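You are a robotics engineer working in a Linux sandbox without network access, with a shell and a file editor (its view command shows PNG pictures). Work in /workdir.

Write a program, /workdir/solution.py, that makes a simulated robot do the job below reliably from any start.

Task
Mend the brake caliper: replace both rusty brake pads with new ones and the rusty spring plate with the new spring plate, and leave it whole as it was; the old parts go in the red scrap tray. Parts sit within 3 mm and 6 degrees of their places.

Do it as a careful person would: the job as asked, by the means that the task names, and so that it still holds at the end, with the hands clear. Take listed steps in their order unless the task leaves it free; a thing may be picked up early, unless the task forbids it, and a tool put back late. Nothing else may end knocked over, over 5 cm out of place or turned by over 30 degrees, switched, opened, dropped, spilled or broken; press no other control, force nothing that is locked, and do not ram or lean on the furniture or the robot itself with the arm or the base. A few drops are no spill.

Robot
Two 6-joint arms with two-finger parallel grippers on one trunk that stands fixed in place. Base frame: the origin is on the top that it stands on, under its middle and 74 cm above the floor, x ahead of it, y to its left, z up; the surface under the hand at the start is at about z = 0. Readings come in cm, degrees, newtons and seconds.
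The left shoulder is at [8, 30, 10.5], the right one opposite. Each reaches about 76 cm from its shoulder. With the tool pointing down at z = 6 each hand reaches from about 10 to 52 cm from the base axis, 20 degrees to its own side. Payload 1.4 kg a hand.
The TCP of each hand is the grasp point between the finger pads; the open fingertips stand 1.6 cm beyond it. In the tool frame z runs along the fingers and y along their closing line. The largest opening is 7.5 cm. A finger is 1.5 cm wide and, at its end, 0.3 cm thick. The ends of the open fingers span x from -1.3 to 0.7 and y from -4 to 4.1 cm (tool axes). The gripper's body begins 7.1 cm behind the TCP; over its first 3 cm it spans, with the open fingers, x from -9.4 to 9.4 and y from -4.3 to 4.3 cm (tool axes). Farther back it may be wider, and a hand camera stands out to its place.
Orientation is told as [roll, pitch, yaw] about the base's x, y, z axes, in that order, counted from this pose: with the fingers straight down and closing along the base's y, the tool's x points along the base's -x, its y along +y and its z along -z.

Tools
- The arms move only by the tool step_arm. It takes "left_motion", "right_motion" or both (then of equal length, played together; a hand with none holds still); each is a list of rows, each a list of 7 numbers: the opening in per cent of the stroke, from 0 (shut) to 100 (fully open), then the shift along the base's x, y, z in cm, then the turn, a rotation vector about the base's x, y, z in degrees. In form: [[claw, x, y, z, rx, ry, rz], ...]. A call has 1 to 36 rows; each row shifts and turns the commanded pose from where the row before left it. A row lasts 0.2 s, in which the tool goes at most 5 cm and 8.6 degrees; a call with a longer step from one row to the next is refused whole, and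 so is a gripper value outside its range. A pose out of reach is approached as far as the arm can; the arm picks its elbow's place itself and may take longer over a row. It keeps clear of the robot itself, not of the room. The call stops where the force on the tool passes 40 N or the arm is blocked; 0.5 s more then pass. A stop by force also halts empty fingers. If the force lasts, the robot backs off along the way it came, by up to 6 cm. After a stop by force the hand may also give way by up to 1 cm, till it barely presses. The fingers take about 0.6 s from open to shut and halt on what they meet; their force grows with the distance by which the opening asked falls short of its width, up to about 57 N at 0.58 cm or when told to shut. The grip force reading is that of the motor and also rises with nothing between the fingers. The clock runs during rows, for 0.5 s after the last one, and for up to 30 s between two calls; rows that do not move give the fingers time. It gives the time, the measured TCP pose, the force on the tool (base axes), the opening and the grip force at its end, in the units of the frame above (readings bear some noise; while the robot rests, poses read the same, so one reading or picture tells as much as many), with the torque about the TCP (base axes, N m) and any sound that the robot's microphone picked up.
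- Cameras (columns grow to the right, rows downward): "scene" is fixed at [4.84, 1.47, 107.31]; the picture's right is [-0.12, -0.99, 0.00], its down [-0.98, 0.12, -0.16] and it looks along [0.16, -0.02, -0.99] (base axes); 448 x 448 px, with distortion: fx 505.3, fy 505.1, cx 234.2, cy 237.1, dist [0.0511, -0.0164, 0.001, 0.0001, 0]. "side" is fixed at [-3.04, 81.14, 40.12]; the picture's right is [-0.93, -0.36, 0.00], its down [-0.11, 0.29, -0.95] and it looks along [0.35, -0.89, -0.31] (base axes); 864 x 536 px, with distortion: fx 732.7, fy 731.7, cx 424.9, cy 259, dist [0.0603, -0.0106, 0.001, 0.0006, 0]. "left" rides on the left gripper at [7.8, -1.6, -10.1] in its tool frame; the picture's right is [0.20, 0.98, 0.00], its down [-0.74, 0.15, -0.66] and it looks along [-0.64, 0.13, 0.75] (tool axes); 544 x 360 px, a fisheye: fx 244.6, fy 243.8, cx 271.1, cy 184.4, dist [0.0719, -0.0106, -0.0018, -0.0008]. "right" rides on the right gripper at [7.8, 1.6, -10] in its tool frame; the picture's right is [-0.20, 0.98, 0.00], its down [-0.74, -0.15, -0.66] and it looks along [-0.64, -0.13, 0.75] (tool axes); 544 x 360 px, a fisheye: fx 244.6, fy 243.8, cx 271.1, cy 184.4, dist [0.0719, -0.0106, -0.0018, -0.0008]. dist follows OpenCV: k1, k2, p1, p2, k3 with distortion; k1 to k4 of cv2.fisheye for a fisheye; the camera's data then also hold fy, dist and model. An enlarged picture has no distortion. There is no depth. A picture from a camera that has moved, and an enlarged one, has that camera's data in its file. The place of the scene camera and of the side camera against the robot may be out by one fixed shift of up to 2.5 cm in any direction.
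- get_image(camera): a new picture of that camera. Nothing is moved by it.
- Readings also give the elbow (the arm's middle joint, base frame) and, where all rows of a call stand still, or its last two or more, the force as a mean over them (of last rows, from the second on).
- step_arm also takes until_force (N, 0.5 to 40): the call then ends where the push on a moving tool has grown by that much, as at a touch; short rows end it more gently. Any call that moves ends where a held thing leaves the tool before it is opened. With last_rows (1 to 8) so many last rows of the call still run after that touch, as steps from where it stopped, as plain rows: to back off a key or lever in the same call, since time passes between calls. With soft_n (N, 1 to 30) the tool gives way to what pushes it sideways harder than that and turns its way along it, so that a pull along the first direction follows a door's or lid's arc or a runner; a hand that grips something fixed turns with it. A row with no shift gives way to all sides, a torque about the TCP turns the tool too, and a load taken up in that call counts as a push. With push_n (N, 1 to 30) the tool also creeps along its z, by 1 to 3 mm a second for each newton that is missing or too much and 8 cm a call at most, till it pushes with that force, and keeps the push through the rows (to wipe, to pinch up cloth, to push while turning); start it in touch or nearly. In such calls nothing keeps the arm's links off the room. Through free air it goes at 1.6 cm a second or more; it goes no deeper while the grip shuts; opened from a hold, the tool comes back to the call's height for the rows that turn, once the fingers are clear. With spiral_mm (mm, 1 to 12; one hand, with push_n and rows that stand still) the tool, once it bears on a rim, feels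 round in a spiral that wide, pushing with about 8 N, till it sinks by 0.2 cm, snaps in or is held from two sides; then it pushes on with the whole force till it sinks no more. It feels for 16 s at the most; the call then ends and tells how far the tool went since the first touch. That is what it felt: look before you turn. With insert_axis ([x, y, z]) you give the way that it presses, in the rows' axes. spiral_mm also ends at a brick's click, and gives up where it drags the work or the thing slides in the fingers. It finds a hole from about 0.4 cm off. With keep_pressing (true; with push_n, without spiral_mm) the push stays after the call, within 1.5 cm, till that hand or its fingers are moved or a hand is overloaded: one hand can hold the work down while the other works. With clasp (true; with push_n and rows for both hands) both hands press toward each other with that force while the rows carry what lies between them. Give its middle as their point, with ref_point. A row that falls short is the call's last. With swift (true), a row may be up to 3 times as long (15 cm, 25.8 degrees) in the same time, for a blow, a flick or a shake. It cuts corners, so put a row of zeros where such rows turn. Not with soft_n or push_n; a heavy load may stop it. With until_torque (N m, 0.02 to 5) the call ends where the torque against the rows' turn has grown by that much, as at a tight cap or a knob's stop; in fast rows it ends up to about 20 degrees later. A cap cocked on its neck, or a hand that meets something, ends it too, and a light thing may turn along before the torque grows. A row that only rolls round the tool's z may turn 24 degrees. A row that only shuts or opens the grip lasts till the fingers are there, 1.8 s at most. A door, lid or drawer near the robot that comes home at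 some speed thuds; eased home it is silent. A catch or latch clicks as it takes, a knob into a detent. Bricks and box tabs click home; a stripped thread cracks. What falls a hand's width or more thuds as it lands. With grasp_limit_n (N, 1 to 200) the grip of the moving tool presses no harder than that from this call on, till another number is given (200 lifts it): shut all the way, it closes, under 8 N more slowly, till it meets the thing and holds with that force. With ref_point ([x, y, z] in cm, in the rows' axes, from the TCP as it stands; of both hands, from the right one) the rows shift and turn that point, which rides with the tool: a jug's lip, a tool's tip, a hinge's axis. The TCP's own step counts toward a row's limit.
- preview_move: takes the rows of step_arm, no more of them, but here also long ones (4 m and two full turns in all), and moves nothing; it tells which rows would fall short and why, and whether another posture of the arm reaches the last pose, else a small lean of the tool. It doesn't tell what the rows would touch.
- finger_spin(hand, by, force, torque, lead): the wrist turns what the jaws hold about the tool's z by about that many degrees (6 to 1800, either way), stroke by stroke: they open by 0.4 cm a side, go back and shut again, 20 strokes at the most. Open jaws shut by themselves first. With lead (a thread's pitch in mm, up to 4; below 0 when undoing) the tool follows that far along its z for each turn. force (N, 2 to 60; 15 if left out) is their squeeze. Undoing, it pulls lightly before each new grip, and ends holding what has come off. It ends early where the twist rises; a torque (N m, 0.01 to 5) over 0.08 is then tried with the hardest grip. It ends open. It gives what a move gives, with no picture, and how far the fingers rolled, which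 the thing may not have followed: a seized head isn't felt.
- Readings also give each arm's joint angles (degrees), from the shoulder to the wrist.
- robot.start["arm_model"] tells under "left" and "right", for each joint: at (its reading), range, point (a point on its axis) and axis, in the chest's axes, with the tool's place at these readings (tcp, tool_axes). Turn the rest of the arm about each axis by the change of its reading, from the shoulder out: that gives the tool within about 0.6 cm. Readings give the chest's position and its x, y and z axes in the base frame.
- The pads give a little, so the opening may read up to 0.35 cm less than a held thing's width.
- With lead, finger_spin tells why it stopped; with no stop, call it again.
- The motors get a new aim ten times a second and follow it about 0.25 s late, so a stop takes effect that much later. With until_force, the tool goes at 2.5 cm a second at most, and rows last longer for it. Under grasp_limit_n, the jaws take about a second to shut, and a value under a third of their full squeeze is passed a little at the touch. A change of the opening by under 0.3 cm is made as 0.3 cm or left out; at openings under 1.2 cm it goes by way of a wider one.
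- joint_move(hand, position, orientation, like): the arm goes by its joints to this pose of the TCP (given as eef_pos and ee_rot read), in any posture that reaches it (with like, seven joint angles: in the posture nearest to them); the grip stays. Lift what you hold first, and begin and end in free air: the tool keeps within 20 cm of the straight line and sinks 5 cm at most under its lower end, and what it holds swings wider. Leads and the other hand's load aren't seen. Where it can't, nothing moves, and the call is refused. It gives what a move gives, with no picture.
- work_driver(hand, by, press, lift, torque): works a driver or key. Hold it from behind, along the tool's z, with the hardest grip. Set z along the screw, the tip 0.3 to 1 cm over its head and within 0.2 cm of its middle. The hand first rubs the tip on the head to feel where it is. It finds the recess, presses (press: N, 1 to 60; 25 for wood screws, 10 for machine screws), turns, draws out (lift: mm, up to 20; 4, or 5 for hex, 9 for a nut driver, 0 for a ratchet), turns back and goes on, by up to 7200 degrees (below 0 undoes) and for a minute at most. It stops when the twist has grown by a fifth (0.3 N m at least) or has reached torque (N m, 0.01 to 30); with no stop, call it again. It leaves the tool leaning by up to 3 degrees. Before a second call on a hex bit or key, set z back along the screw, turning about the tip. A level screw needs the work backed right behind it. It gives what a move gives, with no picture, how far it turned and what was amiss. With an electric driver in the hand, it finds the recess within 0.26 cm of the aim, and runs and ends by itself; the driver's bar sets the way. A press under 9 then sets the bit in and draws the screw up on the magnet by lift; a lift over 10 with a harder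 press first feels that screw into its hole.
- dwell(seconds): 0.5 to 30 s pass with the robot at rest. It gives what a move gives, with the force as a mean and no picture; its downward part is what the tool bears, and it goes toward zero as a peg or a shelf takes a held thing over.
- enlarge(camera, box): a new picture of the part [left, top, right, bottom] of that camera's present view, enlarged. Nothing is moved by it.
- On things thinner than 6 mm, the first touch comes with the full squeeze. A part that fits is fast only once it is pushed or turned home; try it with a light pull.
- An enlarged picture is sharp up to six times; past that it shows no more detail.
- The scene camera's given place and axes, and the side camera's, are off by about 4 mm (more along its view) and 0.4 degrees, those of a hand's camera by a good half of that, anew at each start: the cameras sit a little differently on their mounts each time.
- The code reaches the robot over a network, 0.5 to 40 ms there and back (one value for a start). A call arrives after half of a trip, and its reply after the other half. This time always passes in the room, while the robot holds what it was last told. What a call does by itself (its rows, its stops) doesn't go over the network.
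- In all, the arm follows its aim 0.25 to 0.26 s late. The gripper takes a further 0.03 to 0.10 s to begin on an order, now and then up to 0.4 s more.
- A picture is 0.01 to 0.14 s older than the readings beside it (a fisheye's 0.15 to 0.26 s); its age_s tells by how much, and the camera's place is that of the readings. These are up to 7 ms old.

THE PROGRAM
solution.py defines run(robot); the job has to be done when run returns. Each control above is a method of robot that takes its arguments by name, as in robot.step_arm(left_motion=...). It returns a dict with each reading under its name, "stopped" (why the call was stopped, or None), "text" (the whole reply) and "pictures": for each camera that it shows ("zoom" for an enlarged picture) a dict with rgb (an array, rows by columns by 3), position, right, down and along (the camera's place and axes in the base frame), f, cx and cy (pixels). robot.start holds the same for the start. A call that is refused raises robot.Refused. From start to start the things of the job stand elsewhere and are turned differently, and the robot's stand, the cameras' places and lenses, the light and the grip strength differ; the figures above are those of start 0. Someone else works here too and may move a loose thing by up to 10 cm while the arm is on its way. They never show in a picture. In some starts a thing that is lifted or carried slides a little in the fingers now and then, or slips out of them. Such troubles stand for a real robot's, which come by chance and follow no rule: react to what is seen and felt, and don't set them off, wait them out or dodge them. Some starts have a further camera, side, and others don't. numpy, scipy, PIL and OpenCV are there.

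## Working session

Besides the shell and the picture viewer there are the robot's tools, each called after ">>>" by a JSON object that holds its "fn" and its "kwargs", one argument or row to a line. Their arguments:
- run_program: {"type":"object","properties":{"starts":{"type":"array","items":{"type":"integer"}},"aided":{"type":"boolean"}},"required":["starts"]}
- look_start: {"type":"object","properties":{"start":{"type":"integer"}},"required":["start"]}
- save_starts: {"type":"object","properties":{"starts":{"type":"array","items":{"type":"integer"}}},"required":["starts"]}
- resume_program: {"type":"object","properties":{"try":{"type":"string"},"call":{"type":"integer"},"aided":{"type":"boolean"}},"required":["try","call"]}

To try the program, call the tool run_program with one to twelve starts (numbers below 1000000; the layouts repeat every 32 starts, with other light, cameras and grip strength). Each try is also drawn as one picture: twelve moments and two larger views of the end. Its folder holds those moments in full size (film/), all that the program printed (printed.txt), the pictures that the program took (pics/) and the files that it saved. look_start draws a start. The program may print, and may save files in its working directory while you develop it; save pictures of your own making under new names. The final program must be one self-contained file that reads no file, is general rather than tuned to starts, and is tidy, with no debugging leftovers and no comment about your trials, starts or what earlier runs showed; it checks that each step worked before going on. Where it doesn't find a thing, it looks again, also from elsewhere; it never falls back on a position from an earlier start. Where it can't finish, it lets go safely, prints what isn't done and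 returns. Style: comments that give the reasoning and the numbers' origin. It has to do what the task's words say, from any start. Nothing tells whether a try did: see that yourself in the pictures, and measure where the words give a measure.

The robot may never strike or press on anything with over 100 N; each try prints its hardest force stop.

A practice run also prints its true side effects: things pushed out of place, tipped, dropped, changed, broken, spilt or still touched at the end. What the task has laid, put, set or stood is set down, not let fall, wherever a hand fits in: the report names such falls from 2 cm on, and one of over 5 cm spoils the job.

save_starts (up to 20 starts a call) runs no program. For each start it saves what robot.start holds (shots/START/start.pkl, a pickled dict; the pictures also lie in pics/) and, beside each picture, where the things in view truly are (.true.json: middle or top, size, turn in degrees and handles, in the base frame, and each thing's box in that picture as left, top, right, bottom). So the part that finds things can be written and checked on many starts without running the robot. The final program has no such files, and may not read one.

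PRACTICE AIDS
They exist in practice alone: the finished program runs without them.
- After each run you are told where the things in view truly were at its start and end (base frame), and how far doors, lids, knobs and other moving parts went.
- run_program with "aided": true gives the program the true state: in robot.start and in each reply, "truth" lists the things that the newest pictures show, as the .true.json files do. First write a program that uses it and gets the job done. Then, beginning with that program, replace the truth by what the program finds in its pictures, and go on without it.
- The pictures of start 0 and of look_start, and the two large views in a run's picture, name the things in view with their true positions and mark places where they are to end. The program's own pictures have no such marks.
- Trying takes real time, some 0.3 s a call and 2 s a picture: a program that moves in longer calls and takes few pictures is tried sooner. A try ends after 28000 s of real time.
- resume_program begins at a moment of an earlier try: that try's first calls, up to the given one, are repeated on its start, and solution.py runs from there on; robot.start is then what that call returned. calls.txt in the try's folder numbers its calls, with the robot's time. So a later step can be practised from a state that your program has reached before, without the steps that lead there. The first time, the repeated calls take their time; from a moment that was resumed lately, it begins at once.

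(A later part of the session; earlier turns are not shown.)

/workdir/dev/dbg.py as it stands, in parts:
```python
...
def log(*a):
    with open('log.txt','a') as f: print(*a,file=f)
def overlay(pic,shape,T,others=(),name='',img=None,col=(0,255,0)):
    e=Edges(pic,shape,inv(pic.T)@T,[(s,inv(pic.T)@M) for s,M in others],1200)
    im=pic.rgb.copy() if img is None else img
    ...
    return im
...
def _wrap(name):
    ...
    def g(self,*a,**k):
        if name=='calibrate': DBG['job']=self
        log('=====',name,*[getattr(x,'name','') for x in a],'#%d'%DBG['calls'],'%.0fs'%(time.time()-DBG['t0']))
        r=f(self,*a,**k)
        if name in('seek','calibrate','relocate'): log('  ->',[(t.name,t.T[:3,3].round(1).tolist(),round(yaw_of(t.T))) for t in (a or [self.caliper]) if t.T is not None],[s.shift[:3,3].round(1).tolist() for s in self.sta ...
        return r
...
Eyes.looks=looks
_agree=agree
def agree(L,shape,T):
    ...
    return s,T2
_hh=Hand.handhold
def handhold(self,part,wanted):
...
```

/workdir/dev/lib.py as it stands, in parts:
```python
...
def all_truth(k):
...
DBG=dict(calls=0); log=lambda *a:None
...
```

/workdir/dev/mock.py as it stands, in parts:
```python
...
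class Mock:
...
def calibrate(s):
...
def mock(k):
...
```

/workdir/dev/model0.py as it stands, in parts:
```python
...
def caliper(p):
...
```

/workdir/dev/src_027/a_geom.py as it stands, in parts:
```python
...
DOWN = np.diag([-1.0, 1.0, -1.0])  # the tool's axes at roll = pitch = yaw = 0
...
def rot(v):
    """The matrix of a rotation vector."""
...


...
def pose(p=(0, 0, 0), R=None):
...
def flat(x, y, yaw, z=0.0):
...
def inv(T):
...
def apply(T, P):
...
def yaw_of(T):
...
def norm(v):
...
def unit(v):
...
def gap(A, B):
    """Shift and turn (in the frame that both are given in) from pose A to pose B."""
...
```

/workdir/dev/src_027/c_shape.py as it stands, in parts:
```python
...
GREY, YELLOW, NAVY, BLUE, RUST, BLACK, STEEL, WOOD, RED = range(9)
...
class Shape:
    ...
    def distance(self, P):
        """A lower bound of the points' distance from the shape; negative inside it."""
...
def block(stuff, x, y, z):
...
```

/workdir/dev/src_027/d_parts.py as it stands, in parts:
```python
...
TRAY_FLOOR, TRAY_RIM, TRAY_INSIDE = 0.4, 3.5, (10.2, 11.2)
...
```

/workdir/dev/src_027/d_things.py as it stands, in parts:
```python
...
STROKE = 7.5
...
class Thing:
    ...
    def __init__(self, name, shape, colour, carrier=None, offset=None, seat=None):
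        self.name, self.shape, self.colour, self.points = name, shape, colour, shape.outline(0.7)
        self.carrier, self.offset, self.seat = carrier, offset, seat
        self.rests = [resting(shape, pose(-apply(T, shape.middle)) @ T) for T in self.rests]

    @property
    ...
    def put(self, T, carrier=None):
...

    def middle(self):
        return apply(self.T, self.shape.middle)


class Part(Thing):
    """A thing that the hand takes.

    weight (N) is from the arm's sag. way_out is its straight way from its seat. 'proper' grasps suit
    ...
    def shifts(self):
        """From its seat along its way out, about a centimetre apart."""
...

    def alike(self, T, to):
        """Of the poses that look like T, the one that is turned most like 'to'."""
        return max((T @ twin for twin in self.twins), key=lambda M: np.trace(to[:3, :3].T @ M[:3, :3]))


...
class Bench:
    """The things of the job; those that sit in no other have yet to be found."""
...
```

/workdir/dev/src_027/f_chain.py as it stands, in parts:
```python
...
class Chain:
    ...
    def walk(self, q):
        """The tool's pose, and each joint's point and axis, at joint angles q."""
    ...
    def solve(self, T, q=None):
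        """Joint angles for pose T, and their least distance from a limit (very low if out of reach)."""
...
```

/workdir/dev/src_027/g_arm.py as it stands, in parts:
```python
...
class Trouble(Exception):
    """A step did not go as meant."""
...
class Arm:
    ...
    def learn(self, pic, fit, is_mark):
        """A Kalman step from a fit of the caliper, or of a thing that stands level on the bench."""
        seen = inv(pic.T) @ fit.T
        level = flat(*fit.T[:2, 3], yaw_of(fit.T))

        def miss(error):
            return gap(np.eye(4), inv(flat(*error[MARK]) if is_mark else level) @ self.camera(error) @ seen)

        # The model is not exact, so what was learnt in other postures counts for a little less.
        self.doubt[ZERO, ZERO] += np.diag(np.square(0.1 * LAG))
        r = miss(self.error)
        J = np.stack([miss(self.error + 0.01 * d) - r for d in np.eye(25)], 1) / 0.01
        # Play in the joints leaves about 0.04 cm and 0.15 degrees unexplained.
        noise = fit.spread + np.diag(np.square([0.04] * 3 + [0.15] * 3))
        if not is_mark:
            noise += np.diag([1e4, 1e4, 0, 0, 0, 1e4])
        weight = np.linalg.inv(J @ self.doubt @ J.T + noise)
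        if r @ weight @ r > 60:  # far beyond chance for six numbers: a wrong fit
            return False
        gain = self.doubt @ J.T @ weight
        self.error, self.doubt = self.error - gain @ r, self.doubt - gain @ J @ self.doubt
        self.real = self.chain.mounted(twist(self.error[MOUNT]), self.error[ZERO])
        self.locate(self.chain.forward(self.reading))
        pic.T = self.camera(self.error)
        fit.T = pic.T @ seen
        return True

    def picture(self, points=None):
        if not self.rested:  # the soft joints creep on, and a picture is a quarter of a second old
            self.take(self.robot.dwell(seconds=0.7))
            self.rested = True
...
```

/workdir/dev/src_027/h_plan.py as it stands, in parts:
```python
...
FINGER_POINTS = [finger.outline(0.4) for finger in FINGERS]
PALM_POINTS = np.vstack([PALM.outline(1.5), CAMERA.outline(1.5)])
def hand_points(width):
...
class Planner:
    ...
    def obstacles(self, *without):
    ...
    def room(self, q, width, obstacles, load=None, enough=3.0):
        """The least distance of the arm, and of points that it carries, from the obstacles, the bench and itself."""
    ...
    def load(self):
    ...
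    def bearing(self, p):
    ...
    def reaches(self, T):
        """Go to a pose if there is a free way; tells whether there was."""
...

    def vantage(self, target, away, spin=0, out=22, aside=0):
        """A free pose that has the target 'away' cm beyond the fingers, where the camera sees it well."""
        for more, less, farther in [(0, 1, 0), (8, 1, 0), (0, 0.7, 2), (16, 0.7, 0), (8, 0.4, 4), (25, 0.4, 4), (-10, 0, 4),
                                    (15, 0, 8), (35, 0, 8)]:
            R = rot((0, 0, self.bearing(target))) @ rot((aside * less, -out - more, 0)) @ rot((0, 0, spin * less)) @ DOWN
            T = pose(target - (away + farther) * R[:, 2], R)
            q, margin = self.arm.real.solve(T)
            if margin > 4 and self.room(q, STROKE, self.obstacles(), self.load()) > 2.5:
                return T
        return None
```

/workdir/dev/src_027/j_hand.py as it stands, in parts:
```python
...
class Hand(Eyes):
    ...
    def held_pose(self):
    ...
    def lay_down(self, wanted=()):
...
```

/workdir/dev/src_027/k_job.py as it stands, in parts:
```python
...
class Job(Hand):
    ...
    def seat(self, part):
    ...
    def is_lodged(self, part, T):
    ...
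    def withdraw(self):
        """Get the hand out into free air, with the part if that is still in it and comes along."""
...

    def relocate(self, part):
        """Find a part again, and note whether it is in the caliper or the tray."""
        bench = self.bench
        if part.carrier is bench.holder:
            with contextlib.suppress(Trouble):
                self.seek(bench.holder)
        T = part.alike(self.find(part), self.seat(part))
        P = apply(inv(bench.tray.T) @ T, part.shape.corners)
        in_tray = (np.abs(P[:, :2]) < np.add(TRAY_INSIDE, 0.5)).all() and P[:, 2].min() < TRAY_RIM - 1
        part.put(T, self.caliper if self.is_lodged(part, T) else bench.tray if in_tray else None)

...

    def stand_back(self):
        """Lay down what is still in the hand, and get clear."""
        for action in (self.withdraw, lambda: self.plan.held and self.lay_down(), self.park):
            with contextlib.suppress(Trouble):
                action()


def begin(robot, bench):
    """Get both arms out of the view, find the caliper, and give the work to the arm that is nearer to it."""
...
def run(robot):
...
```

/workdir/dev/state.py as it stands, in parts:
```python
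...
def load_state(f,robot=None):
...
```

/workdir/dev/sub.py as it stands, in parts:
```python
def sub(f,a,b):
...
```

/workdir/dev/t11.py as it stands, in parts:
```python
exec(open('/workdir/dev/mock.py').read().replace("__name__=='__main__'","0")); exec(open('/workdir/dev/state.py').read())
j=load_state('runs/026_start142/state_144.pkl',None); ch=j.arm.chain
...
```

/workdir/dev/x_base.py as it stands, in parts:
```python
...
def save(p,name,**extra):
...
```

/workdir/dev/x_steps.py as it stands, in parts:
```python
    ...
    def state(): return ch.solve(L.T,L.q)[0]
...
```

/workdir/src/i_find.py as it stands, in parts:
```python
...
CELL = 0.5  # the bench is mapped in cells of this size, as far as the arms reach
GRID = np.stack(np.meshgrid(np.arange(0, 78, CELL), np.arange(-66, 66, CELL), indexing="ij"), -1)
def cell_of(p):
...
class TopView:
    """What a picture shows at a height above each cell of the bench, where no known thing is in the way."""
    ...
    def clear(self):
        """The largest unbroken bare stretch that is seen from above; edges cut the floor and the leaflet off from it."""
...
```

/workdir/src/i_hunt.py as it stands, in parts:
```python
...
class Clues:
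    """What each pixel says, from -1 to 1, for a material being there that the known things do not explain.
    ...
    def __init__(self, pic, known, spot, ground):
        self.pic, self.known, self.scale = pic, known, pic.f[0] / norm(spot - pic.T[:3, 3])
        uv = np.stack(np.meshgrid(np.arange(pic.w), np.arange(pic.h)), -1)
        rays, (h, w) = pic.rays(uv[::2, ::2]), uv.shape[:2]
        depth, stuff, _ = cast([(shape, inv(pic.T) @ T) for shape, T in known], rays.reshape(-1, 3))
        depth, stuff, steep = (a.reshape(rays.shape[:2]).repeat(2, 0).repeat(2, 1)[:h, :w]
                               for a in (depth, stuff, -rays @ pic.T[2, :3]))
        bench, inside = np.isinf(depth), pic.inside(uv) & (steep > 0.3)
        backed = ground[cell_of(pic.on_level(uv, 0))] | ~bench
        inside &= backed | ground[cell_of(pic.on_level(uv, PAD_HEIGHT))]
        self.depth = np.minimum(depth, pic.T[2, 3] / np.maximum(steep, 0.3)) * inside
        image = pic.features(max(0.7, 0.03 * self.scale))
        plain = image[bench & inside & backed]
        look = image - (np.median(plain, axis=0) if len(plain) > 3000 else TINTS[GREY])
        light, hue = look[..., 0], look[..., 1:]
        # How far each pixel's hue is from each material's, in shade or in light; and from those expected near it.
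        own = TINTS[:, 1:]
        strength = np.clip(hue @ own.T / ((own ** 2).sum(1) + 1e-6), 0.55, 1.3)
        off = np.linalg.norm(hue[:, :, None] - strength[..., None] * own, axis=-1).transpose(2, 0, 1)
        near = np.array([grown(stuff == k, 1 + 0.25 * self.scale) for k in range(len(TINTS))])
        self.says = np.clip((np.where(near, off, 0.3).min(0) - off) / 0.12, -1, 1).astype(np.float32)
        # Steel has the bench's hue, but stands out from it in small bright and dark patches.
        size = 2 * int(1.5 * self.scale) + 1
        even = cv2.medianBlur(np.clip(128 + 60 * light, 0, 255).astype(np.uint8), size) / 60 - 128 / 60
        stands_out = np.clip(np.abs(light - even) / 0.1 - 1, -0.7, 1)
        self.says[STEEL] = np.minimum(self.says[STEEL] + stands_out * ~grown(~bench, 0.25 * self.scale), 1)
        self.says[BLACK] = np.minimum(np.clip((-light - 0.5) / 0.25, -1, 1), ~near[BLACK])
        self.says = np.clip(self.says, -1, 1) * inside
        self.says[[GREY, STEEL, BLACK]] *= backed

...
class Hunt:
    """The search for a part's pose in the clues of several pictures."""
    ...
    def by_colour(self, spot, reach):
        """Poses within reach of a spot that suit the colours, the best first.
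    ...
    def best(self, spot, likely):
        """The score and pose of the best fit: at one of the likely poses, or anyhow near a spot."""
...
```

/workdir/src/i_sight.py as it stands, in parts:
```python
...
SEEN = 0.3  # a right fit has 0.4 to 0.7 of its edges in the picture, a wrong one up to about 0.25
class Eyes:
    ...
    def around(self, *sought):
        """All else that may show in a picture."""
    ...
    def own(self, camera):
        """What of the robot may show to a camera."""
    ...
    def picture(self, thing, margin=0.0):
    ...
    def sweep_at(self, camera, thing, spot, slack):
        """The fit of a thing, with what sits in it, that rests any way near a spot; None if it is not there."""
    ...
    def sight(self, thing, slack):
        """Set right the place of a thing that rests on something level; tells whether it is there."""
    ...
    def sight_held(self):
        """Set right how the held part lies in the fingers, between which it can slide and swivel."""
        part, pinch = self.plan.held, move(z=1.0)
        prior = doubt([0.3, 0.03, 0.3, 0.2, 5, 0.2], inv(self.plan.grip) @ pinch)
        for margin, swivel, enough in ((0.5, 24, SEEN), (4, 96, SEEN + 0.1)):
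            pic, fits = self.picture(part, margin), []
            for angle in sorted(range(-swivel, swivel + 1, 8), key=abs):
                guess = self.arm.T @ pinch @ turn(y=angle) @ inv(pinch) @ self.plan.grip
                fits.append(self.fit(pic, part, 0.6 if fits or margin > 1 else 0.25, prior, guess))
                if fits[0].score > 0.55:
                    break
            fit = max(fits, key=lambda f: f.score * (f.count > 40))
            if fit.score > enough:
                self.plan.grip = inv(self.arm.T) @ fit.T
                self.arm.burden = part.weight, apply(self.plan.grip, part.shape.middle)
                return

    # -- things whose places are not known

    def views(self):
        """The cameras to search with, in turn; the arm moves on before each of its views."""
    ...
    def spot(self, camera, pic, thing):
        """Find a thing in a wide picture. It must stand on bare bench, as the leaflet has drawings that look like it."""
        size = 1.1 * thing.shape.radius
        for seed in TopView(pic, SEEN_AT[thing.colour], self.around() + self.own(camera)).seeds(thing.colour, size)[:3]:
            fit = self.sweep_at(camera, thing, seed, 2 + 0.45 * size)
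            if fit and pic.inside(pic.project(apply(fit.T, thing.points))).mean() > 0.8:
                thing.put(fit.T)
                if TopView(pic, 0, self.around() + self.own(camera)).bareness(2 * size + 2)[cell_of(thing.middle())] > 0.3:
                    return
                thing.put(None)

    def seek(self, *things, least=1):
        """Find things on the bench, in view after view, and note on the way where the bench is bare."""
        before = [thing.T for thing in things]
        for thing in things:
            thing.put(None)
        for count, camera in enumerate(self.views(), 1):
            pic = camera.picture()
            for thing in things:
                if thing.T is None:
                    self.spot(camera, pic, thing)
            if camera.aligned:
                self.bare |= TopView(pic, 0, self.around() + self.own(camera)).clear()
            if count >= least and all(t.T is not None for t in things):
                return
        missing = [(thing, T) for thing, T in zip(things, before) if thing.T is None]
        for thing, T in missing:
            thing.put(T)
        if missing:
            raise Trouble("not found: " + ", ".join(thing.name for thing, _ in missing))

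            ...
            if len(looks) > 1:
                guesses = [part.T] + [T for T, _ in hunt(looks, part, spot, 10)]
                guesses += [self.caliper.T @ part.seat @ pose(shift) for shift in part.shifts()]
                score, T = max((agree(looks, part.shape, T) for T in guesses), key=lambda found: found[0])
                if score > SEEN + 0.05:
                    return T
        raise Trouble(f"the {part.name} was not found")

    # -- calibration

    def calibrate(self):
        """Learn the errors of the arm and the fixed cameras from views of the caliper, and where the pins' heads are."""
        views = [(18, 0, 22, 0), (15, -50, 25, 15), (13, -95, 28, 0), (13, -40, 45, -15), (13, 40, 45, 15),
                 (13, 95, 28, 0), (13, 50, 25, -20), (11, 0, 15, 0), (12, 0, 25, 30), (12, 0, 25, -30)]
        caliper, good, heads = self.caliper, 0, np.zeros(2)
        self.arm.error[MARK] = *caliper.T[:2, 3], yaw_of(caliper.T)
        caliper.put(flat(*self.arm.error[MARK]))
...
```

View /workdir/dev/m.png

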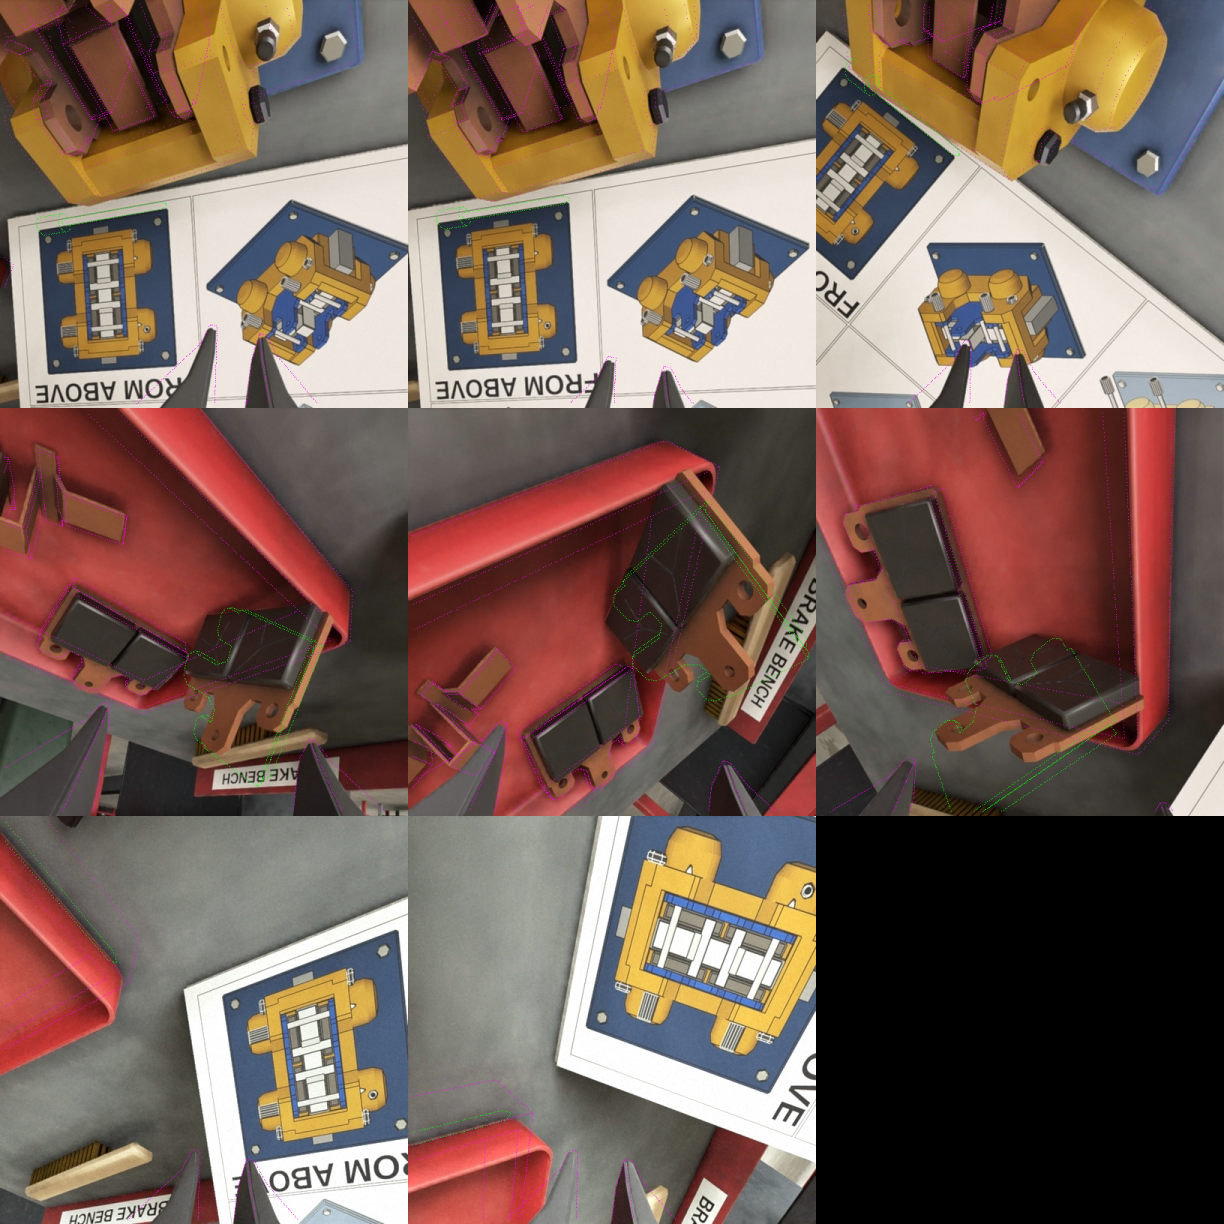

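```bash
cd /workdir && sed -i 's/+ 1e-6), 0.55, 1.3)/+ 1e-6), 0.78, 1.3)/' src/i_hunt.py && R=runs/027_start; (OMP_NUM_THREADS=1 python3 dev/t15.py ${R}28/L05[48]*.pkl ${R}28/L06*.pkl ${R}30/L069*.pkl ${R}9/L056*.pkl > /tmp/a.txt 2>&1 & OMP_NUM_THREADS=1 python3 dev/t15.py  ${R}28/L07*.pkl ${R}28/L08[05]*.pkl ${R}28/L100*.pkl ${R}9/L0[78]*.pkl >/tmp/b.txt 2>&1; wait; cat /tmp/a.txt /tmp/b.txt)
```

```text
_start28/L054_OLD_SPRING.pkl 3 truth at  6 | 0.62 m0.189 e0.4 5s
027_start28/L058_OLD_PAD.pkl 3 truth at  0 | 0.44 m0.148 e0.3 27s
027_start28/L062_OLD_PAD.pkl 3 truth at  2 | 0.40 m0.050 e4.6 27s
027_start28/L067_OLD_PAD.pkl 3 truth at  0 | 0.47 m0.056 e0.2 25s
027_start28/L069_OLD_PAD.pkl 3 truth at  2 | 0.46 m0.099 e0.3 22s
027_start30/L069_OLD_PAD.pkl 3 truth at  4 | 0.58 m0.166 e0.7 6s
7_start9/L056_OLD_SPRING.pkl 3 truth at  1 | 0.56 m0.198 e0.4 5s
027_start28/L073_OLD_PAD.pkl 3 truth at  5 | 0.16 m0.064 e11.6 23s
027_start28/L076_OLD_PAD.pkl 3 truth at  1 | 0.44 m0.069 e0.2 26s
027_start28/L080_OLD_PAD.pkl 3 truth at  2 | 0.50 m0.159 e0.5 23s
027_start28/L085_OLD_PAD.pkl 3 truth at  0 | 0.40 m0.062 e0.1 27s
027_start28/L100_OLD_PAD.pkl 3 truth at  2 | 0.48 m0.138 e0.6 24s
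/027_start9/L076_OLD_PAD.pkl 3 truth at  2 | 0.52 m0.238 e0.5 13s
/027_start9/L082_NEW_PAD.pkl 3 truth at  0 | 0.28 m0.024 e0.6 27s
```

```bash
cd /workdir && python3 - <<'E'
exec(open('dev/sub.py').read())
s=open('src/i_sight.py').read()
a=s.index('    def seek(self'); b=s.index('    # -- calibration')
new='''    def examine(self, thing):
        """Set right from nearby the place of a thing that was seen from afar."""
        T = self.plan.vantage(thing.middle(), 20)
        fit = T is not None and self.plan.reaches(T) and self.sweep_at(self.arm, thing, thing.middle()[:2], 3)
        if fit:
            thing.put(fit.T)

    def seek(self, *things, least=1):
        """Find things on the bench, in view after view, and note on the way where the bench is bare."""
        missing = list(things)
        for count, camera in enumerate(self.views(), 1):
            pic = camera.picture()
            missing = [thing for thing in missing if not self.spot(camera, pic, thing)]
            if camera.aligned:
                self.bare |= TopView(pic, 0, self.around() + self.own(camera)).clear()
            if count >= least and not missing:
                break
        if missing:
            raise Trouble("not found: " + ", ".join(thing.name for thing in missing))
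        for thing in things if self.arm.aligned else ():
            self.examine(thing)

    # -- parts that have fallen or been moved

    def ground(self):
        """The cells where a part can have come to lie: the bare bench, the things on it and the gaps between."""
        cells, level = self.bare.copy(), np.dstack([GRID, np.zeros(GRID.shape[:2])])
        for thing in (self.caliper, self.bench.tray, self.bench.holder):
            cells |= (np.abs(apply(inv(thing.T), level)[..., :2]) < thing.shape.high[:2]).all(-1)
        spread = ndimage.distance_transform_edt(~cells) < 8 / CELL
        return ndimage.distance_transform_edt(spread) > 8 / CELL

    def viewpoints(self, target, away):
        """Poses from which to see a place: from above, then from sides as far apart as can be had."""
        # Beyond the ground stands the leaflet, which rises by 1.4 cm a cm to a height of 26 cm.
        clutter = np.minimum(1.5 * CELL * ndimage.distance_transform_edt(~self.ground()), 28)
        poses = [self.plan.facing(target, away + more, spin, out, aside) for more in (0, 5) for out in (8, 20, 32, 44)
                 for spin in (0, 45, -45, 90, -90) for aside in (0, 15, -15, 30, -30)]
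        poses = [T for T in poses if T is not None and all(
            (P[:, 2] > clutter[cell_of(P)]).all() for P in [apply(T, hand_points(STROKE))])]
        sights = unit([target - (T @ self.arm.eye)[:3, 3] for T in poses])
        apart = np.full(len(poses), 0.6)  # radians; more gives no better depth, and more is hidden
        while poses and apart.max() > 0.1:
            k = np.argmax(apart - 0.4 * sights[:, 2] * (apart > 0.1))
            yield poses[k]
            apart = np.minimum(apart, np.linalg.norm(sights - sights[k], axis=1))

    def looks(self, part, spot, close):
        """Clues to a part from pictures of a place from three sides, close ones or wide ones."""
        # What has fallen may stand on top of the caliper.
        spot = np.r_[spot[:2], np.interp(norm(spot[:2] - self.caliper.T[:2, 3]), (6, 16), (8, 2))]
        looks, box = [], spot + block(GREY, (-7, 7), (-7, 7), (-2, 3))[0][1]
        for _ in itertools.islice(filter(self.plan.reaches, self.viewpoints(spot, 15 if close else 23)), 3):
            for thing in () if looks else self.things:  # it may have knocked its neighbours aside
                if thing.carrier is None and thing not in (part, self.caliper) and norm(thing.middle() - spot) < 20:
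                    self.sight(thing, 1.5)
            looks.append(Clues(self.arm.picture(box if close else None), self.around(part), spot, self.ground()))
        return looks

    def leads(self, part):
        """Places where a part may be: where it has been of late, and what catches the eye near there."""
        spots = [apply(T, part.shape.middle) for T in (part.T, *part.trail[::-1])]
        spot, ground, size = spots[0], self.ground(), 1.1 * part.shape.radius

        def noticed(looks):
            hunted = [apply(T, part.shape.middle) for T in Hunt(looks, part).by_colour(spot, 26)] if looks else []
            seeds = [p for look in looks for p in TopView(look.pic, 1, look.known).seeds(part.colour, size)]
            seeds = [p for p in seeds if norm(p - spot[:2]) < 30 and ground[cell_of(p)]]
            return hunted[:1] + seeds[:2] + hunted[1:len(looks) ** 2]

        yield spot
        yield from noticed(self.looks(part, spot, False))
        yield from spots[1:]
        for camera in self.views():
            yield from noticed([Clues(camera.picture(), self.around(part) + self.own(camera), spot, ground)])

    def find(self, part):
        """The pose of a part, however it lies."""
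        searched = []
        likely = [part.T, *part.trail, *(self.caliper.T @ part.seat @ pose(shift) for shift in part.shifts())]
        for spot in self.leads(part):
            if all(norm(spot[:2] - p) > 4 for p in searched):
                searched.append(spot[:2])
                looks = self.looks(part, spot, True)
                score, T = Hunt(looks, part).best(spot, likely) if len(looks) > 1 else (0, None)
                if score > SEEN + 0.1:
                    return T
        raise Trouble(f"the {part.name} was not found")

'''
open('src/i_sight.py','w').write(s[:a]+new+s[b:])
sub('src/i_sight.py','''        """Find a thing in a wide picture. It must stand on bare bench, as the leaflet has drawings that look like it."""
        size = 1.1 * thing.shape.radius
        for seed in''','''        """Whether a wide picture shows a thing. It must stand on bare bench, as the leaflet has drawings of it."""
        size, before = 1.1 * thing.shape.radius, thing.T
        thing.put(None)
        for seed in''')
sub('src/i_sight.py','''                    return
                thing.put(None)
''','''                    return True
                thing.put(None)
        thing.put(before)
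        return False
''')
s=open('src/h_plan.py').read()
a=s.index('    def vantage(self')
open('src/h_plan.py','w').write(s[:a]+'''    def facing(self, target, away, spin, out, aside):
        """The pose that has a target 'away' cm beyond the fingers, with the hand spun and leaning so; if it is free."""
        R = rot((0, 0, self.bearing(target))) @ rot((aside, -out, 0)) @ rot((0, 0, spin)) @ DOWN
        T = pose(target - away * R[:, 2], R)
        q, margin = self.arm.real.solve(T)
        return T if margin > 4 and self.room(q, STROKE, self.obstacles(), self.load()) > 2.5 else None

    def vantage(self, target, away, spin=0, out=22, aside=0):
        """A free pose that faces the target, as nearly in that way as can be had."""
        for more, less, farther in [(0, 1, 0), (8, 1, 0), (0, 0.7, 2), (16, 0.7, 0), (8, 0.4, 4), (25, 0.4, 4),
                                    (-10, 0, 4), (15, 0, 8), (35, 0, 8)]:
            T = self.facing(target, away + farther, spin * less, out + more, aside * less)
            if T is not None:
                return T
        return None


''')
sub('src/d_things.py','''        self.carrier, self.offset, self.seat = carrier, offset, seat
''','''        self.carrier, self.offset, self.seat = carrier, offset, seat
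        self.trail = []  # the last poses that it was taken from or lost at
''')
E
grep -n "def spot" -A16 src/i_sight.py
```

```text
115:    def spot(self, camera, pic, thing):
116-        """Whether a wide picture shows a thing. It must stand on bare bench, as the leaflet has drawings of it."""
117-        size, before = 1.1 * thing.shape.radius, thing.T
118-        thing.put(None)
119-        for seed in TopView(pic, SEEN_AT[thing.colour], self.around() + self.own(camera)).seeds(thing.colour, size)[:3]:
120-            fit = self.sweep_at(camera, thing, seed, 2 + 0.45 * size)
121-            if fit and pic.inside(pic.project(apply(fit.T, thing.points))).mean() > 0.8:
122-                thing.put(fit.T)
123-                if TopView(pic, 0, self.around() + self.own(camera)).bareness(2 * size + 2)[cell_of(thing.middle())] > 0.3:
124-                    return True
125-                thing.put(None)
126-        thing.put(before)
127-        return False
128-
129-    def examine(self, thing):
130-        """Set right from nearby the place of a thing that was seen from afar."""
131-        T = self.plan.vantage(thing.middle(), 20)
```

```bash
cd /workdir && python3 - <<'E'
exec(open('dev/sub.py').read())
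sub('src/j_hand.py','''        arm.burden = part.weight, apply(self.plan.grip, part.shape.middle)
        part.put(self.held_pose())
''','''        arm.burden = part.weight, apply(self.plan.grip, part.shape.middle)
        part.trail.append(part.T)
        part.put(self.held_pose())
''')
sub('src/d_things.py','''        self.trail = []  # the last poses that it was taken from or lost at
''','''        self.trail = collections.deque(maxlen=3)  # the last poses that it was taken from or lost at
''')
sub('src/i_sight.py','''(part.T, *part.trail[::-1])''','''(part.T, *reversed(part.trail))''')
sub('src/d_things.py','''    def alike(self, T, to):
        """Of the poses''','''    def settled(self, T, level):
        """Pose T, or the resting pose on that level if T is as near to one as a fit's error."""
        for rest, twin in itertools.product(self.rests, self.twins):
            M = flat(*apply(T, self.shape.middle)[:2], yaw_of(T @ inv(rest @ twin)), level) @ rest @ twin
            if norm(gap(M, T)[3:]) < 4 and abs(apply(T, self.shape.middle)[2] - apply(M, self.shape.middle)[2]) < 0.6:
                return M
        return T

    def alike(self, T, to):
        """Of the poses''')
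sub('src/d_things.py','''    def middle(self):
        return apply(self.T, self.shape.middle)
''','''    def middle(self):
        return apply(self.T, self.shape.middle)

    def spans(self, P):
        """Whether points are within its outline on the bench."""
        return (np.abs(apply(inv(self.T), P)[..., :2]) < self.shape.high[:2]).all(-1)
''')
sub('src/i_sight.py','''            cells |= (np.abs(apply(inv(thing.T), level)[..., :2]) < thing.shape.high[:2]).all(-1)
''','''            cells |= thing.spans(level)
''')
s=open('src/k_job.py').read()
a=s.index('    def relocate(self'); b=s.index('    def stand_back')
new='''    def relocate(self, part, patient):
        """Find a part again, and note whether it is in the caliper or the tray.

        One that has fallen into the tray is to be taken up and laid there properly, while patience lasts.
        """
        bench, lost_at = self.bench, part.T
        if part.carrier is bench.holder:
            with contextlib.suppress(Trouble):
                self.seek(bench.holder)
        T = part.alike(self.find(part), self.seat(part))
        P, middle = apply(T, part.shape.corners), apply(T, part.shape.middle)
        floors = [(bench.tray, TRAY_FLOOR), (bench.holder, TRAY_FLOOR), (self.caliper, 1.0)]
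        T = part.settled(T, next((level for thing, level in floors if thing.spans(middle)), 0.0))
        in_tray = bench.tray.spans(middle) and P[:, 2].min() < TRAY_RIM
        laid = part.carrier is bench.tray and bench.tray.spans(P).all()
        part.trail.append(lost_at)
        part.put(T, self.caliper if self.is_lodged(part, T) else bench.tray if in_tray and (laid or not patient) else None)

    def persist(self, step, part, tries=8):
        """Do a step. After trouble, see how things stand and begin it again; in the end with a new hold."""
        for attempt in range(tries):
            try:
                if attempt:
                    self.withdraw()
                    if self.plan.held is None:
                        self.relocate(part, patient=attempt < 4)
                    elif attempt % 3 == 0:
                        self.sight_held()
                        self.lay_down(part.proper)
                return step(self, part)
            except Trouble:
                if attempt == tries - 1:
                    raise

'''
s=s[:a]+new+s[b:]
open('src/k_job.py','w').write(s)
E
grep -n "def run" -A22 src/k_job.py; cat dev/mock.py | head -80
```

```text
327:def run(robot):
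328-    bench, job = Bench(), None
329-    steps = ([("take out", Job.remove_pin, pin) for pin in bench.pins]
330-             + [("scrap", Job.scrap, part) for part in bench.old]
331-             + [("fit", Job.fit_pad, pad) for pad in bench.pads] + [("fit", Job.fit_spring, bench.spring)]
332-             + [("put back", Job.fit_pin, pin) for pin in bench.pins])
333-    try:
334-        job = begin(robot, bench)
335-        job.calibrate()
336-        job.seek(bench.tray, bench.holder, bench.spring, least=len(job.stands) + 5)
337-        while steps:
338-            job.persist(*steps[0][1:])
339-            steps.pop(0)
340-        print("The caliper is mended, and the old parts are in the tray.")
341-    except (Trouble, robot.Refused) as trouble:
342-        print(f"Gave up: {trouble}. Not done: " + ", ".join(f"{verb} a {part.name}" for verb, _, part in steps) + ".")
343-    if job:
344-        job.stand_back()
exec(open('/workdir/dev/lib.py').read())
import traceback
from scipy.spatial.transform import Rotation
class Mock:
    class Refused(Exception): pass
    def __init__(s,k):
        s.start=pickle.load(open(f'/workdir/shots/{k}/start.pkl','rb')); s.T={h:read_pose(s.start,h) for h in('left','right')}; s.w=7.5; s.path=[]; s.rows=0; s.calls=0; s.thick=None; s.ch={h:Chain(s.start,h) for h in s.T}; s.q={h:s.ch[h].home for h in s.T}
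    def reply(s):
        r=dict(stopped=None,text='')
        for h,T in s.T.items(): r.update({h+'_eef_pos':T[:3,3],h+'_ee_rot':Rotation.from_matrix(T[:3,:3]@DOWN).as_euler('xyz',degrees=True),h+'_finger_gap':s.w,h+'_ft_force':[0,0,0],h+'_joint angles':np.insert(s.q[h],2,0)})
        return r
    def step_arm(s,**k):
        s.calls+=1
        for h in s.T:
            for r in k.get(h+'_motion',[]): s.T[h]=nudge(s.T[h],np.array(r[1:])); s.w=max(r[0]*.075,s.thick or 0); s.path.append((h,s.T[h],M['step'])); s.rows+=1; s.q[h]=s.ch[h].solve(s.T[h],s.q[h])[0]
        return s.reply()
LAG=LAG*0; YIELD=YIELD*0; FLEX=FLEX*0
M=dict(step='begin')
def _drive(self,R,point,way,length): self.glide(pose(way*max(length-.5,0))@self.T); return 10
Arm.drive=_drive; Arm.bend=lambda s,q,e:np.zeros(6); Arm.bear=lambda *a:None
for n in('sight_caliper','sight','sight_held','sight_lodged'): setattr(Job,n,lambda *a:True)
_co=Job.close_on
def co(s,t,g,w): s.arm.robot.thick=g.thickness-.1; _co(s,t,g,w)
Job.close_on=co
def box(x):
    a,b,c=x['size']
    if x['name']=='leaflet': return Shape(placed(plate(GREY,(-21,21),[(-9.7,0),(9.7,0),(9.7,26.5)]),np.eye(4))),flat(*x['centre'][:2],x['yaw'])
    return Shape(block(GREY,(-a/2,a/2),(-b/2,b/2),(0,c))),flat(*x['centre'][:2],x['yaw'])
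def seek(s,*things,least=1):
    tr=list(M['tr'].values()); C=true_pose(tr,'rusty spring plate')
    for t in things: t.put({'caliper':C,'tray':C@move(31.5,3.5)}[t.name] if t.name in('caliper','tray') else M.get(t.name,true_pose(tr,t.name)@turn(z=180*int(os.environ.get('TW',0)))))
    P=np.c_[GRID.reshape(-1,2),np.full(GRID.size//2,.2)]; d=np.full(len(P),9.)
    for sh,T in list(M['ob'].values())+[(t.shape,t.T) for t in s.things if t.T is not None]+s.plan.fixed: d=np.minimum(d,sh.distance(apply(inv(T),P)))
    s.bare=(d>1).reshape(GRID.shape[:2])
    if least>1:
        for l in LOOKOUTS[:least]: s.plan.go(s.lookout(*l))
Job.seek=seek
def calibrate(s):
    M['job']=s
    for view in [(18, 0, 22, 0), (15, -50, 25, 15), (13, -95, 28, 0), (13, -40, 45, -15), (13, 40, 45, 15),(13, 95, 28, 0), (13, 50, 25, -20), (11, 0, 15, 0), (12, 0, 25, 30), (12, 0, 25, -30)]:
        T=s.plan.vantage(apply(s.caliper.T,(0,0,5)),*view)
        if T is not None: s.plan.go(T)
    s.park()
Job.calibrate=calibrate
def persist(s,step,part):
    M['step']=n=step.__name__; t1=time.time()
    try: step(s,part)
    except Trouble as e:
        M['out'].append(f'{n}:{e} @'+','.join(f'{x.name}:{x.lineno}' for x in traceback.extract_tb(e.__traceback__)[1:4])); s.plan.held=None; s.arm.burden=(0,np.zeros(3)); part.put(None); s.arm.travel([s.plan.raised(s.arm.q,20)],5)
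    if n=='scrap' and part.T is not None: M['out'].append('%s'%np.round(part.offset[:2,3]).astype(int).tolist())
    if time.time()-t1>12: M['out'].append(f'{n} slow {time.time()-t1:.0f}')
Job.persist=persist
_sd=Job.set_down
def sd(s,place,end,carrier=None):
    if carrier: pass
    elif s.plan.held.shape is not PIN: M['out'].append('regrasp '+s.plan.held.name)
    else: M['out'].append('pin%s'%np.round(place[:2,3]).astype(int).tolist())
    _sd(s,place,end,carrier)
Job.set_down=sd
def mock(k):
    r=Mock(k); tr=M['tr']=all_truth(k); t0=time.time(); out=M['out']=[]; M['step']='begin'
    ob=M['ob']={n:box(tr[n]) for n in ['leaflet','caliper cleaner aerosol','pad paste tub','caliper brush'] if n in tr}
    import io
    with contextlib.redirect_stdout(io.StringIO()) as o: run(r)
    if 'mended' not in o.getvalue(): out.append(o.getvalue()[:60])
    q={}; ch={h:Chain(r.start,h) for h in r.T}
    for h,T,n in r.path:
        q[h]=ch[h].solve(T,q.get(h))[0]; Tt,jt,ax=ch[h].walk(q[h]); P=np.vstack([apply(T,np.vstack([PALM_POINTS,*FINGER_POINTS])),jt[3:5]]); rad=np.r_[np.zeros(len(P)-2),4.5,4.5]
        for on,o in ob.items():
            d=distance(P,[o],3,rad)
            if d<3: out.append(f'{n} near {on[:11]} {d:.1f}')
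    seen={}
    for o in out: key=o.rsplit(' ',1)[0] if 'near' in o else o; seen[key]=min(seen.get(key,o),o,key=lambda v:float(v.rsplit(' ',1)[1]) if 'near' in v else 0)
    print(k,'%.0fs'%(time.time()-t0),r.calls,r.rows,list(seen.values()),flush=True)
if __name__=='__main__':
    for k in map(int,sys.argv[1:]): mock(k)
```

```bash
cd /workdir && python3 - <<'E'
exec(open('dev/sub.py').read())
s=open('src/k_job.py').read()
a=s.index('def run(robot)')
s=s[:a]+'''def run(robot):
    bench, job = Bench(), None
    steps = ([("take out", Job.remove_pin, pin) for pin in bench.pins]
             + [("scrap", Job.scrap, part) for part in bench.old]
             + [("fit", Job.fit_pad, pad) for pad in bench.pads] + [("fit", Job.fit_spring, bench.spring)]
             + [("put back", Job.fit_pin, pin) for pin in bench.pins])
    try:
        job = begin(robot, bench)
        job.calibrate()
        job.seek(bench.tray, bench.holder, bench.spring, least=len(job.stands) + 5)
        for verb, step, part in list(steps):
            try:
                job.persist(step, part)
                steps.remove((verb, step, part))
            except Trouble as trouble:
                if part not in bench.old or part.carrier is bench.caliper or job.plan.held:
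                    raise
                print(f"Going on without the {part.name}, which is out of the caliper: {trouble}.")
                bench.things.remove(part)
    except (Trouble, robot.Refused) as trouble:
        print(f"Gave up: {trouble}.")
    if job:
        job.stand_back()
    print("Not done: " + ", ".join(f"{verb} a {part.name}" for verb, _, part in steps) + "." if steps
          else "The caliper is mended, and the old parts are in the tray.")
'''
open('src/k_job.py','w').write(s)
s=open('dev/dbg.py').read()
a=s.index('_agree=agree'); b=s.index('_hh=Hand.handhold')
s=s[:a]+'''_best=Hunt.best
def best(self,spot,likely):
    t=time.time(); s,T2=_best(self,spot,likely); L,shape=self.looks,self.part.shape
    im=np.hstack([overlay(l.pic,shape,T2,l.known) for l in L]); cv2.putText(im,'%s %.2f'%(DBG['L'][0],s),(4,16),0,.6,(255,0,255),1); Image.fromarray(im).save(DBG['L'][0]+'.jpg',quality=85)
    d=unit([spot[:2].tolist()+[2]-l.pic.T[:3,3] if 0 else np.r_[spot[:2],2]-l.pic.T[:3,3] for l in L])
    log('     agree %.2f'%s,apply(T2,shape.middle),'up',T2[2,:3],'apart %.2f'%cdist(d,d).max(),'%.0fs'%(time.time()-t))
    return s,T2
Hunt.best=best
'''+s[b:]
s=s.replace("for t in (a or [self.caliper]) if t.T is not None]","for t in (a or [self.caliper]) if t.T is not None]")
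open('dev/dbg.py','w').write(s)
E
grep -n "relocate" dev/dbg.py | cut -c1-200; dev/mk.sh src/*.py dev/state.py dev/dbg.py dev/drop.py && python3 dev/mock.py 5 9 && cat > dev/t18.py <<'E'
exec(open('/workdir/dev/lib.py').read()); exec(open('/workdir/dev/state.py').read())
for r,spots in [('027_start9',[(28.6,-40.6,2),(15,0,2),(63,-50,2),(38.5,-22,8),(34,-3,2),(18,-14,2)]),('027_start30',[(40,15,4),(40,-32,2),(31,7,8),(15,5,2),(44,-1,3),(20,-25,2)])]:
    j=load_state(sorted(glob.glob(f'/workdir/runs/{r}/state_*.pkl'))[0])
    for p in spots:
      for away in (15,23):
        p=np.array(p,float); t=time.time(); V=list(itertools.islice(j.viewpoints(p,away),3))
        d=unit([p-(T@j.arm.eye)[:3,3] for T in V])
        print(r,p,away,len(V),np.degrees(np.arccos(-d[:,2])).round() if V else '',np.degrees(cdist(d,d)[np.triu_indices(len(V),1)]).round() if V else '',[round(norm(p-T[:3,3])) for T in V],'%.1fs'%(time.time()-t))
E
python3 dev/t18.py
```

```text
86:        if name in('seek','calibrate','relocate'): log('  ->',[(t.name,t.T[:3,3].round(1).tolist(),round(yaw_of(t.T))) for t in (a or [self.caliper]) if t.T is not None],[s.shift[:3,3].round(1).tol
89:for _n in 'calibrate seek remove_pin scrap fit_pad fit_spring fit_pin withdraw relocate lay_down pick stand_back'.split(): _wrap(_n)
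5 7s 253 1137 ['pin[33, 43]', 'pin[23, 54]', '[-8, -6]', '[9, 6]', '[9, -6]']
9 5s 252 1038 ['pin[33, -43]', 'pin[23, -54]', '[-8, -6]', '[10, 5]', '[10, -6]', 'begin near leaflet 0.0']
027_start9 [ 28.6 -40.6   2. ] 15 3 [ 5. 34. 40.] [35. 34. 52.] [15, 15, 15] 0.3s
027_start9 [ 28.6 -40.6   2. ] 23 3 [41. 44. 45.] [19. 10. 10.] [23, 23, 23] 0.2s
027_start9 [15.  0.  2.] 15 3 [ 5. 34. 40.] [35. 35. 39.] [15, 15, 20] 0.3s
027_start9 [15.  0.  2.] 23 3 [22. 47. 58.] [36. 36. 34.] [23, 23, 23] 0.3s
027_start9 [ 63. -50.   2.] 15 3 [28. 48. 53.] [35. 40. 69.] [15, 15, 20] 0.7s
027_start9 [ 63. -50.   2.] 23 3 [29. 51. 54.] [41. 39. 73.] [23, 28, 28] 0.7s
027_start9 [ 38.5 -22.    8. ] 15 3 [16. 40. 48.] [35. 34. 57.] [15, 15, 20] 0.3s
027_start9 [ 38.5 -22.    8. ] 23 3 [32. 48. 60.] [31. 28. 30.] [23, 23, 23] 0.4s
027_start9 [34. -3.  2.] 15 3 [ 5. 34. 40.] [35. 34. 52.] [15, 15, 15] 0.3s
027_start9 [34. -3.  2.] 23 3 [17. 47. 53.] [35. 37. 47.] [23, 23, 23] 0.4s
027_start9 [ 18. -14.   2.] 15 3 [16. 43. 36.] [32. 29. 56.] [15, 15, 15] 0.3s
027_start9 [ 18. -14.   2.] 23 0   [] 0.2s
027_start30 [40. 15.  4.] 15 3 [16. 40. 49.] [35. 34. 57.] [15, 15, 20] 0.3s
027_start30 [40. 15.  4.] 23 3 [22. 43. 56.] [37. 35. 39.] [23, 23, 28] 0.4s
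027_start30 [ 40. -32.   2.] 15 3 [40. 57. 51.] [35. 28. 59.] [15, 15, 15] 0.9s
027_start30 [ 40. -32.   2.] 23 3 [41. 62. 50.] [38. 27. 62.] [23, 28, 23] 0.9s
027_start30 [31.  7.  8.] 15 3 [16. 40. 49.] [35. 34. 57.] [15, 15, 20] 0.3s
027_start30 [31.  7.  8.] 23 3 [32. 48. 60.] [32. 29. 30.] [23, 23, 23] 0.5s
027_start30 [15.  5.  2.] 15 3 [ 5. 34. 40.] [35. 35. 40.] [15, 15, 20] 0.3s
027_start30 [15.  5.  2.] 23 3 [32. 37. 45.] [27. 19. 19.] [23, 23, 23] 0.2s
027_start30 [44. -1.  3.] 15 3 [16. 40. 49.] [35. 34. 57.] [15, 15, 20] 0.5s
027_start30 [44. -1.  3.] 23 3 [29. 52. 55.] [42. 41. 76.] [23, 23, 23] 0.6s
027_start30 [ 20. -25.   2.] 15 3 [28. 40. 62.] [34. 35. 41.] [15, 15, 15] 0.7s
027_start30 [ 20. -25.   2.] 23 3 [29. 54. 59.] [39. 30. 34.] [23, 28, 23] 0.7s
```

```bash
cd /workdir && cat > dev/t19.py <<'E'
src=open('/workdir/dev/mock.py').read().replace("if __name__=='__main__':","if 0:")
exec(src)
_cal=Job.calibrate
def cal(s): M['step']='calibrate'; _cal(s); M['step']='survey'
Job.calibrate=cal
Job.persist=lambda *a:None
for k in map(int,sys.argv[1:]): mock(k)
E
python3 dev/t19.py $(seq 0 31) | grep near; python3 -c "
exec(open('dev/lib.py').read())
for k in (9,): print(all_truth(k)['leaflet'],all_truth(k)['rusty spring plate'])"
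```

```text
8 1s 24 335 ['begin near leaflet 2.7']
9 2s 24 337 ['begin near leaflet 0.0']
13 1s 24 335 ['begin near caliper cle 2.9']
17 1s 24 338 ['begin near leaflet -1.5']
25 1s 24 338 ['begin near leaflet -1.1']
{'name': 'leaflet', 'centre': [50.2, -4.6, 13.3], 'size': [42.0, 19.3, 26.5], 'yaw': -47.0, 'tilt': 0, 'foot_top_z': [0.0, 26.5], 'box': [388, 85, 678, 318]} {'name': 'rusty spring plate', 'centre': [38.5, -22.3, 8.9], 'size': [3.9, 9.8, 3.4], 'yaw': -45.0, 'tilt': 0, 'foot_top_z': [7.2, 10.6], 'box': [431, 227, 467, 248]}
```

```bash
cd /workdir && cat > dev/t20.py <<'E'
src=open('/workdir/dev/mock.py').read().replace("if __name__=='__main__':","if 0:")
exec(src)
for k in (9,17,25):
    r=Mock(k); tr=M['tr']=all_truth(k); M['out']=[]; ob=M['ob']={n:box(tr[n]) for n in ['leaflet','caliper cleaner aerosol','pad paste tub','caliper brush'] if n in tr}
    print(k,tr['leaflet']['centre'],tr['leaflet']['yaw'],{h:T[:3,3] for h,T in r.T.items()})
    begin(r,Bench()); q={}; ch={h:Chain(r.start,h) for h in r.T}
    for i,(h,T,n) in enumerate(r.path):
        q[h]=ch[h].solve(T,q.get(h))[0]; Tt,jt,ax=ch[h].walk(q[h]); P=np.vstack([apply(T,np.vstack([PALM_POINTS,*FINGER_POINTS])),jt[3:5]]); rad=np.r_[np.zeros(len(P)-2),4.5,4.5]
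        d=distance(P,[ob['leaflet']],3,rad)
        if d<3: print('  ',i,h,T[:3,3],'%.1f'%d)
E
python3 dev/t20.py
```

```text
9 [50.2, -4.6, 13.3] -47.0 {'left': array([38.94, 21.89, 13.72]), 'right': array([ 39.93, -29.66,  13.07])}
   0 left [37.57 22.9  15.5 ] 0.0
   1 left [36.21 23.92 17.29] 0.8
   2 left [34.84 24.93 19.07] 1.6
17 [52.9, 0.5, 13.3] -32.0 {'left': array([38.94, 21.87, 13.2 ]), 'right': array([ 39.92, -29.66,  13.09])}
   0 left [37.73 22.77 14.84] -1.5
   1 left [36.51 23.68 16.49] -1.1
   2 left [35.3  24.58 18.13] -0.4
   3 left [34.09 25.48 19.78] 0.2
   4 left [32.87 26.39 21.42] 1.0
25 [51.5, -0.7, 13.3] -34.0 {'left': array([38.93, 21.85, 13.07]), 'right': array([ 39.95, -29.7 ,  13.08])}
   0 left [37.71 22.76 14.73] -1.1
   1 left [36.5  23.66 16.39] -0.1
   2 left [35.28 24.57 18.05] 0.2
   3 left [34.06 25.47 19.71] 0.8
   4 left [32.85 26.38 21.36] 1.6
```

```bash
cd /workdir && sed -i 's/for more in (0, 5) for out in (8, 20, 32, 44)/for more in (0, 5, -5) for out in (8, 20, 32, 44)/' src/i_sight.py && python3 dev/t18.py | awk '{print}' | cut -c1-110 | head -12; dev/mk.sh src/*.py dev/state.py dev/dbg.py dev/drop.py
```

```text
027_start9 [ 28.6 -40.6   2. ] 15 3 [ 5. 34. 39.] [35. 35. 64.] [15, 15, 10] 0.4s
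027_start9 [ 28.6 -40.6   2. ] 23 3 [17. 49. 38.] [36. 31. 56.] [18, 18, 18] 0.3s
027_start9 [15.  0.  2.] 15 3 [ 5. 34. 40.] [35. 35. 39.] [15, 15, 20] 0.5s
027_start9 [15.  0.  2.] 23 3 [17. 46. 49.] [36. 36. 54.] [18, 18, 18] 0.4s
027_start9 [ 63. -50.   2.] 15 3 [28. 46. 53.] [36. 36. 67.] [10, 20, 20] 0.9s
027_start9 [ 63. -50.   2.] 23 3 [28. 51. 54.] [39. 41. 73.] [18, 28, 28] 1.0s
027_start9 [ 38.5 -22.    8. ] 15 3 [ 7. 32. 41.] [34. 36. 38.] [10, 10, 10] 0.4s
027_start9 [ 38.5 -22.    8. ] 23 3 [23. 38. 58.] [35. 36. 42.] [18, 18, 23] 0.5s
027_start9 [34. -3.  2.] 15 3 [ 5. 34. 39.] [35. 35. 64.] [15, 15, 10] 0.5s
027_start9 [34. -3.  2.] 23 3 [17. 46. 48.] [36. 43. 71.] [18, 18, 18] 0.5s
027_start9 [ 18. -14.   2.] 15 3 [16. 46. 43.] [34. 32. 53.] [15, 10, 15] 0.4s
027_start9 [ 18. -14.   2.] 23 3 [31. 34. 36.] [22. 12. 12.] [18, 18, 18] 0.3s
```

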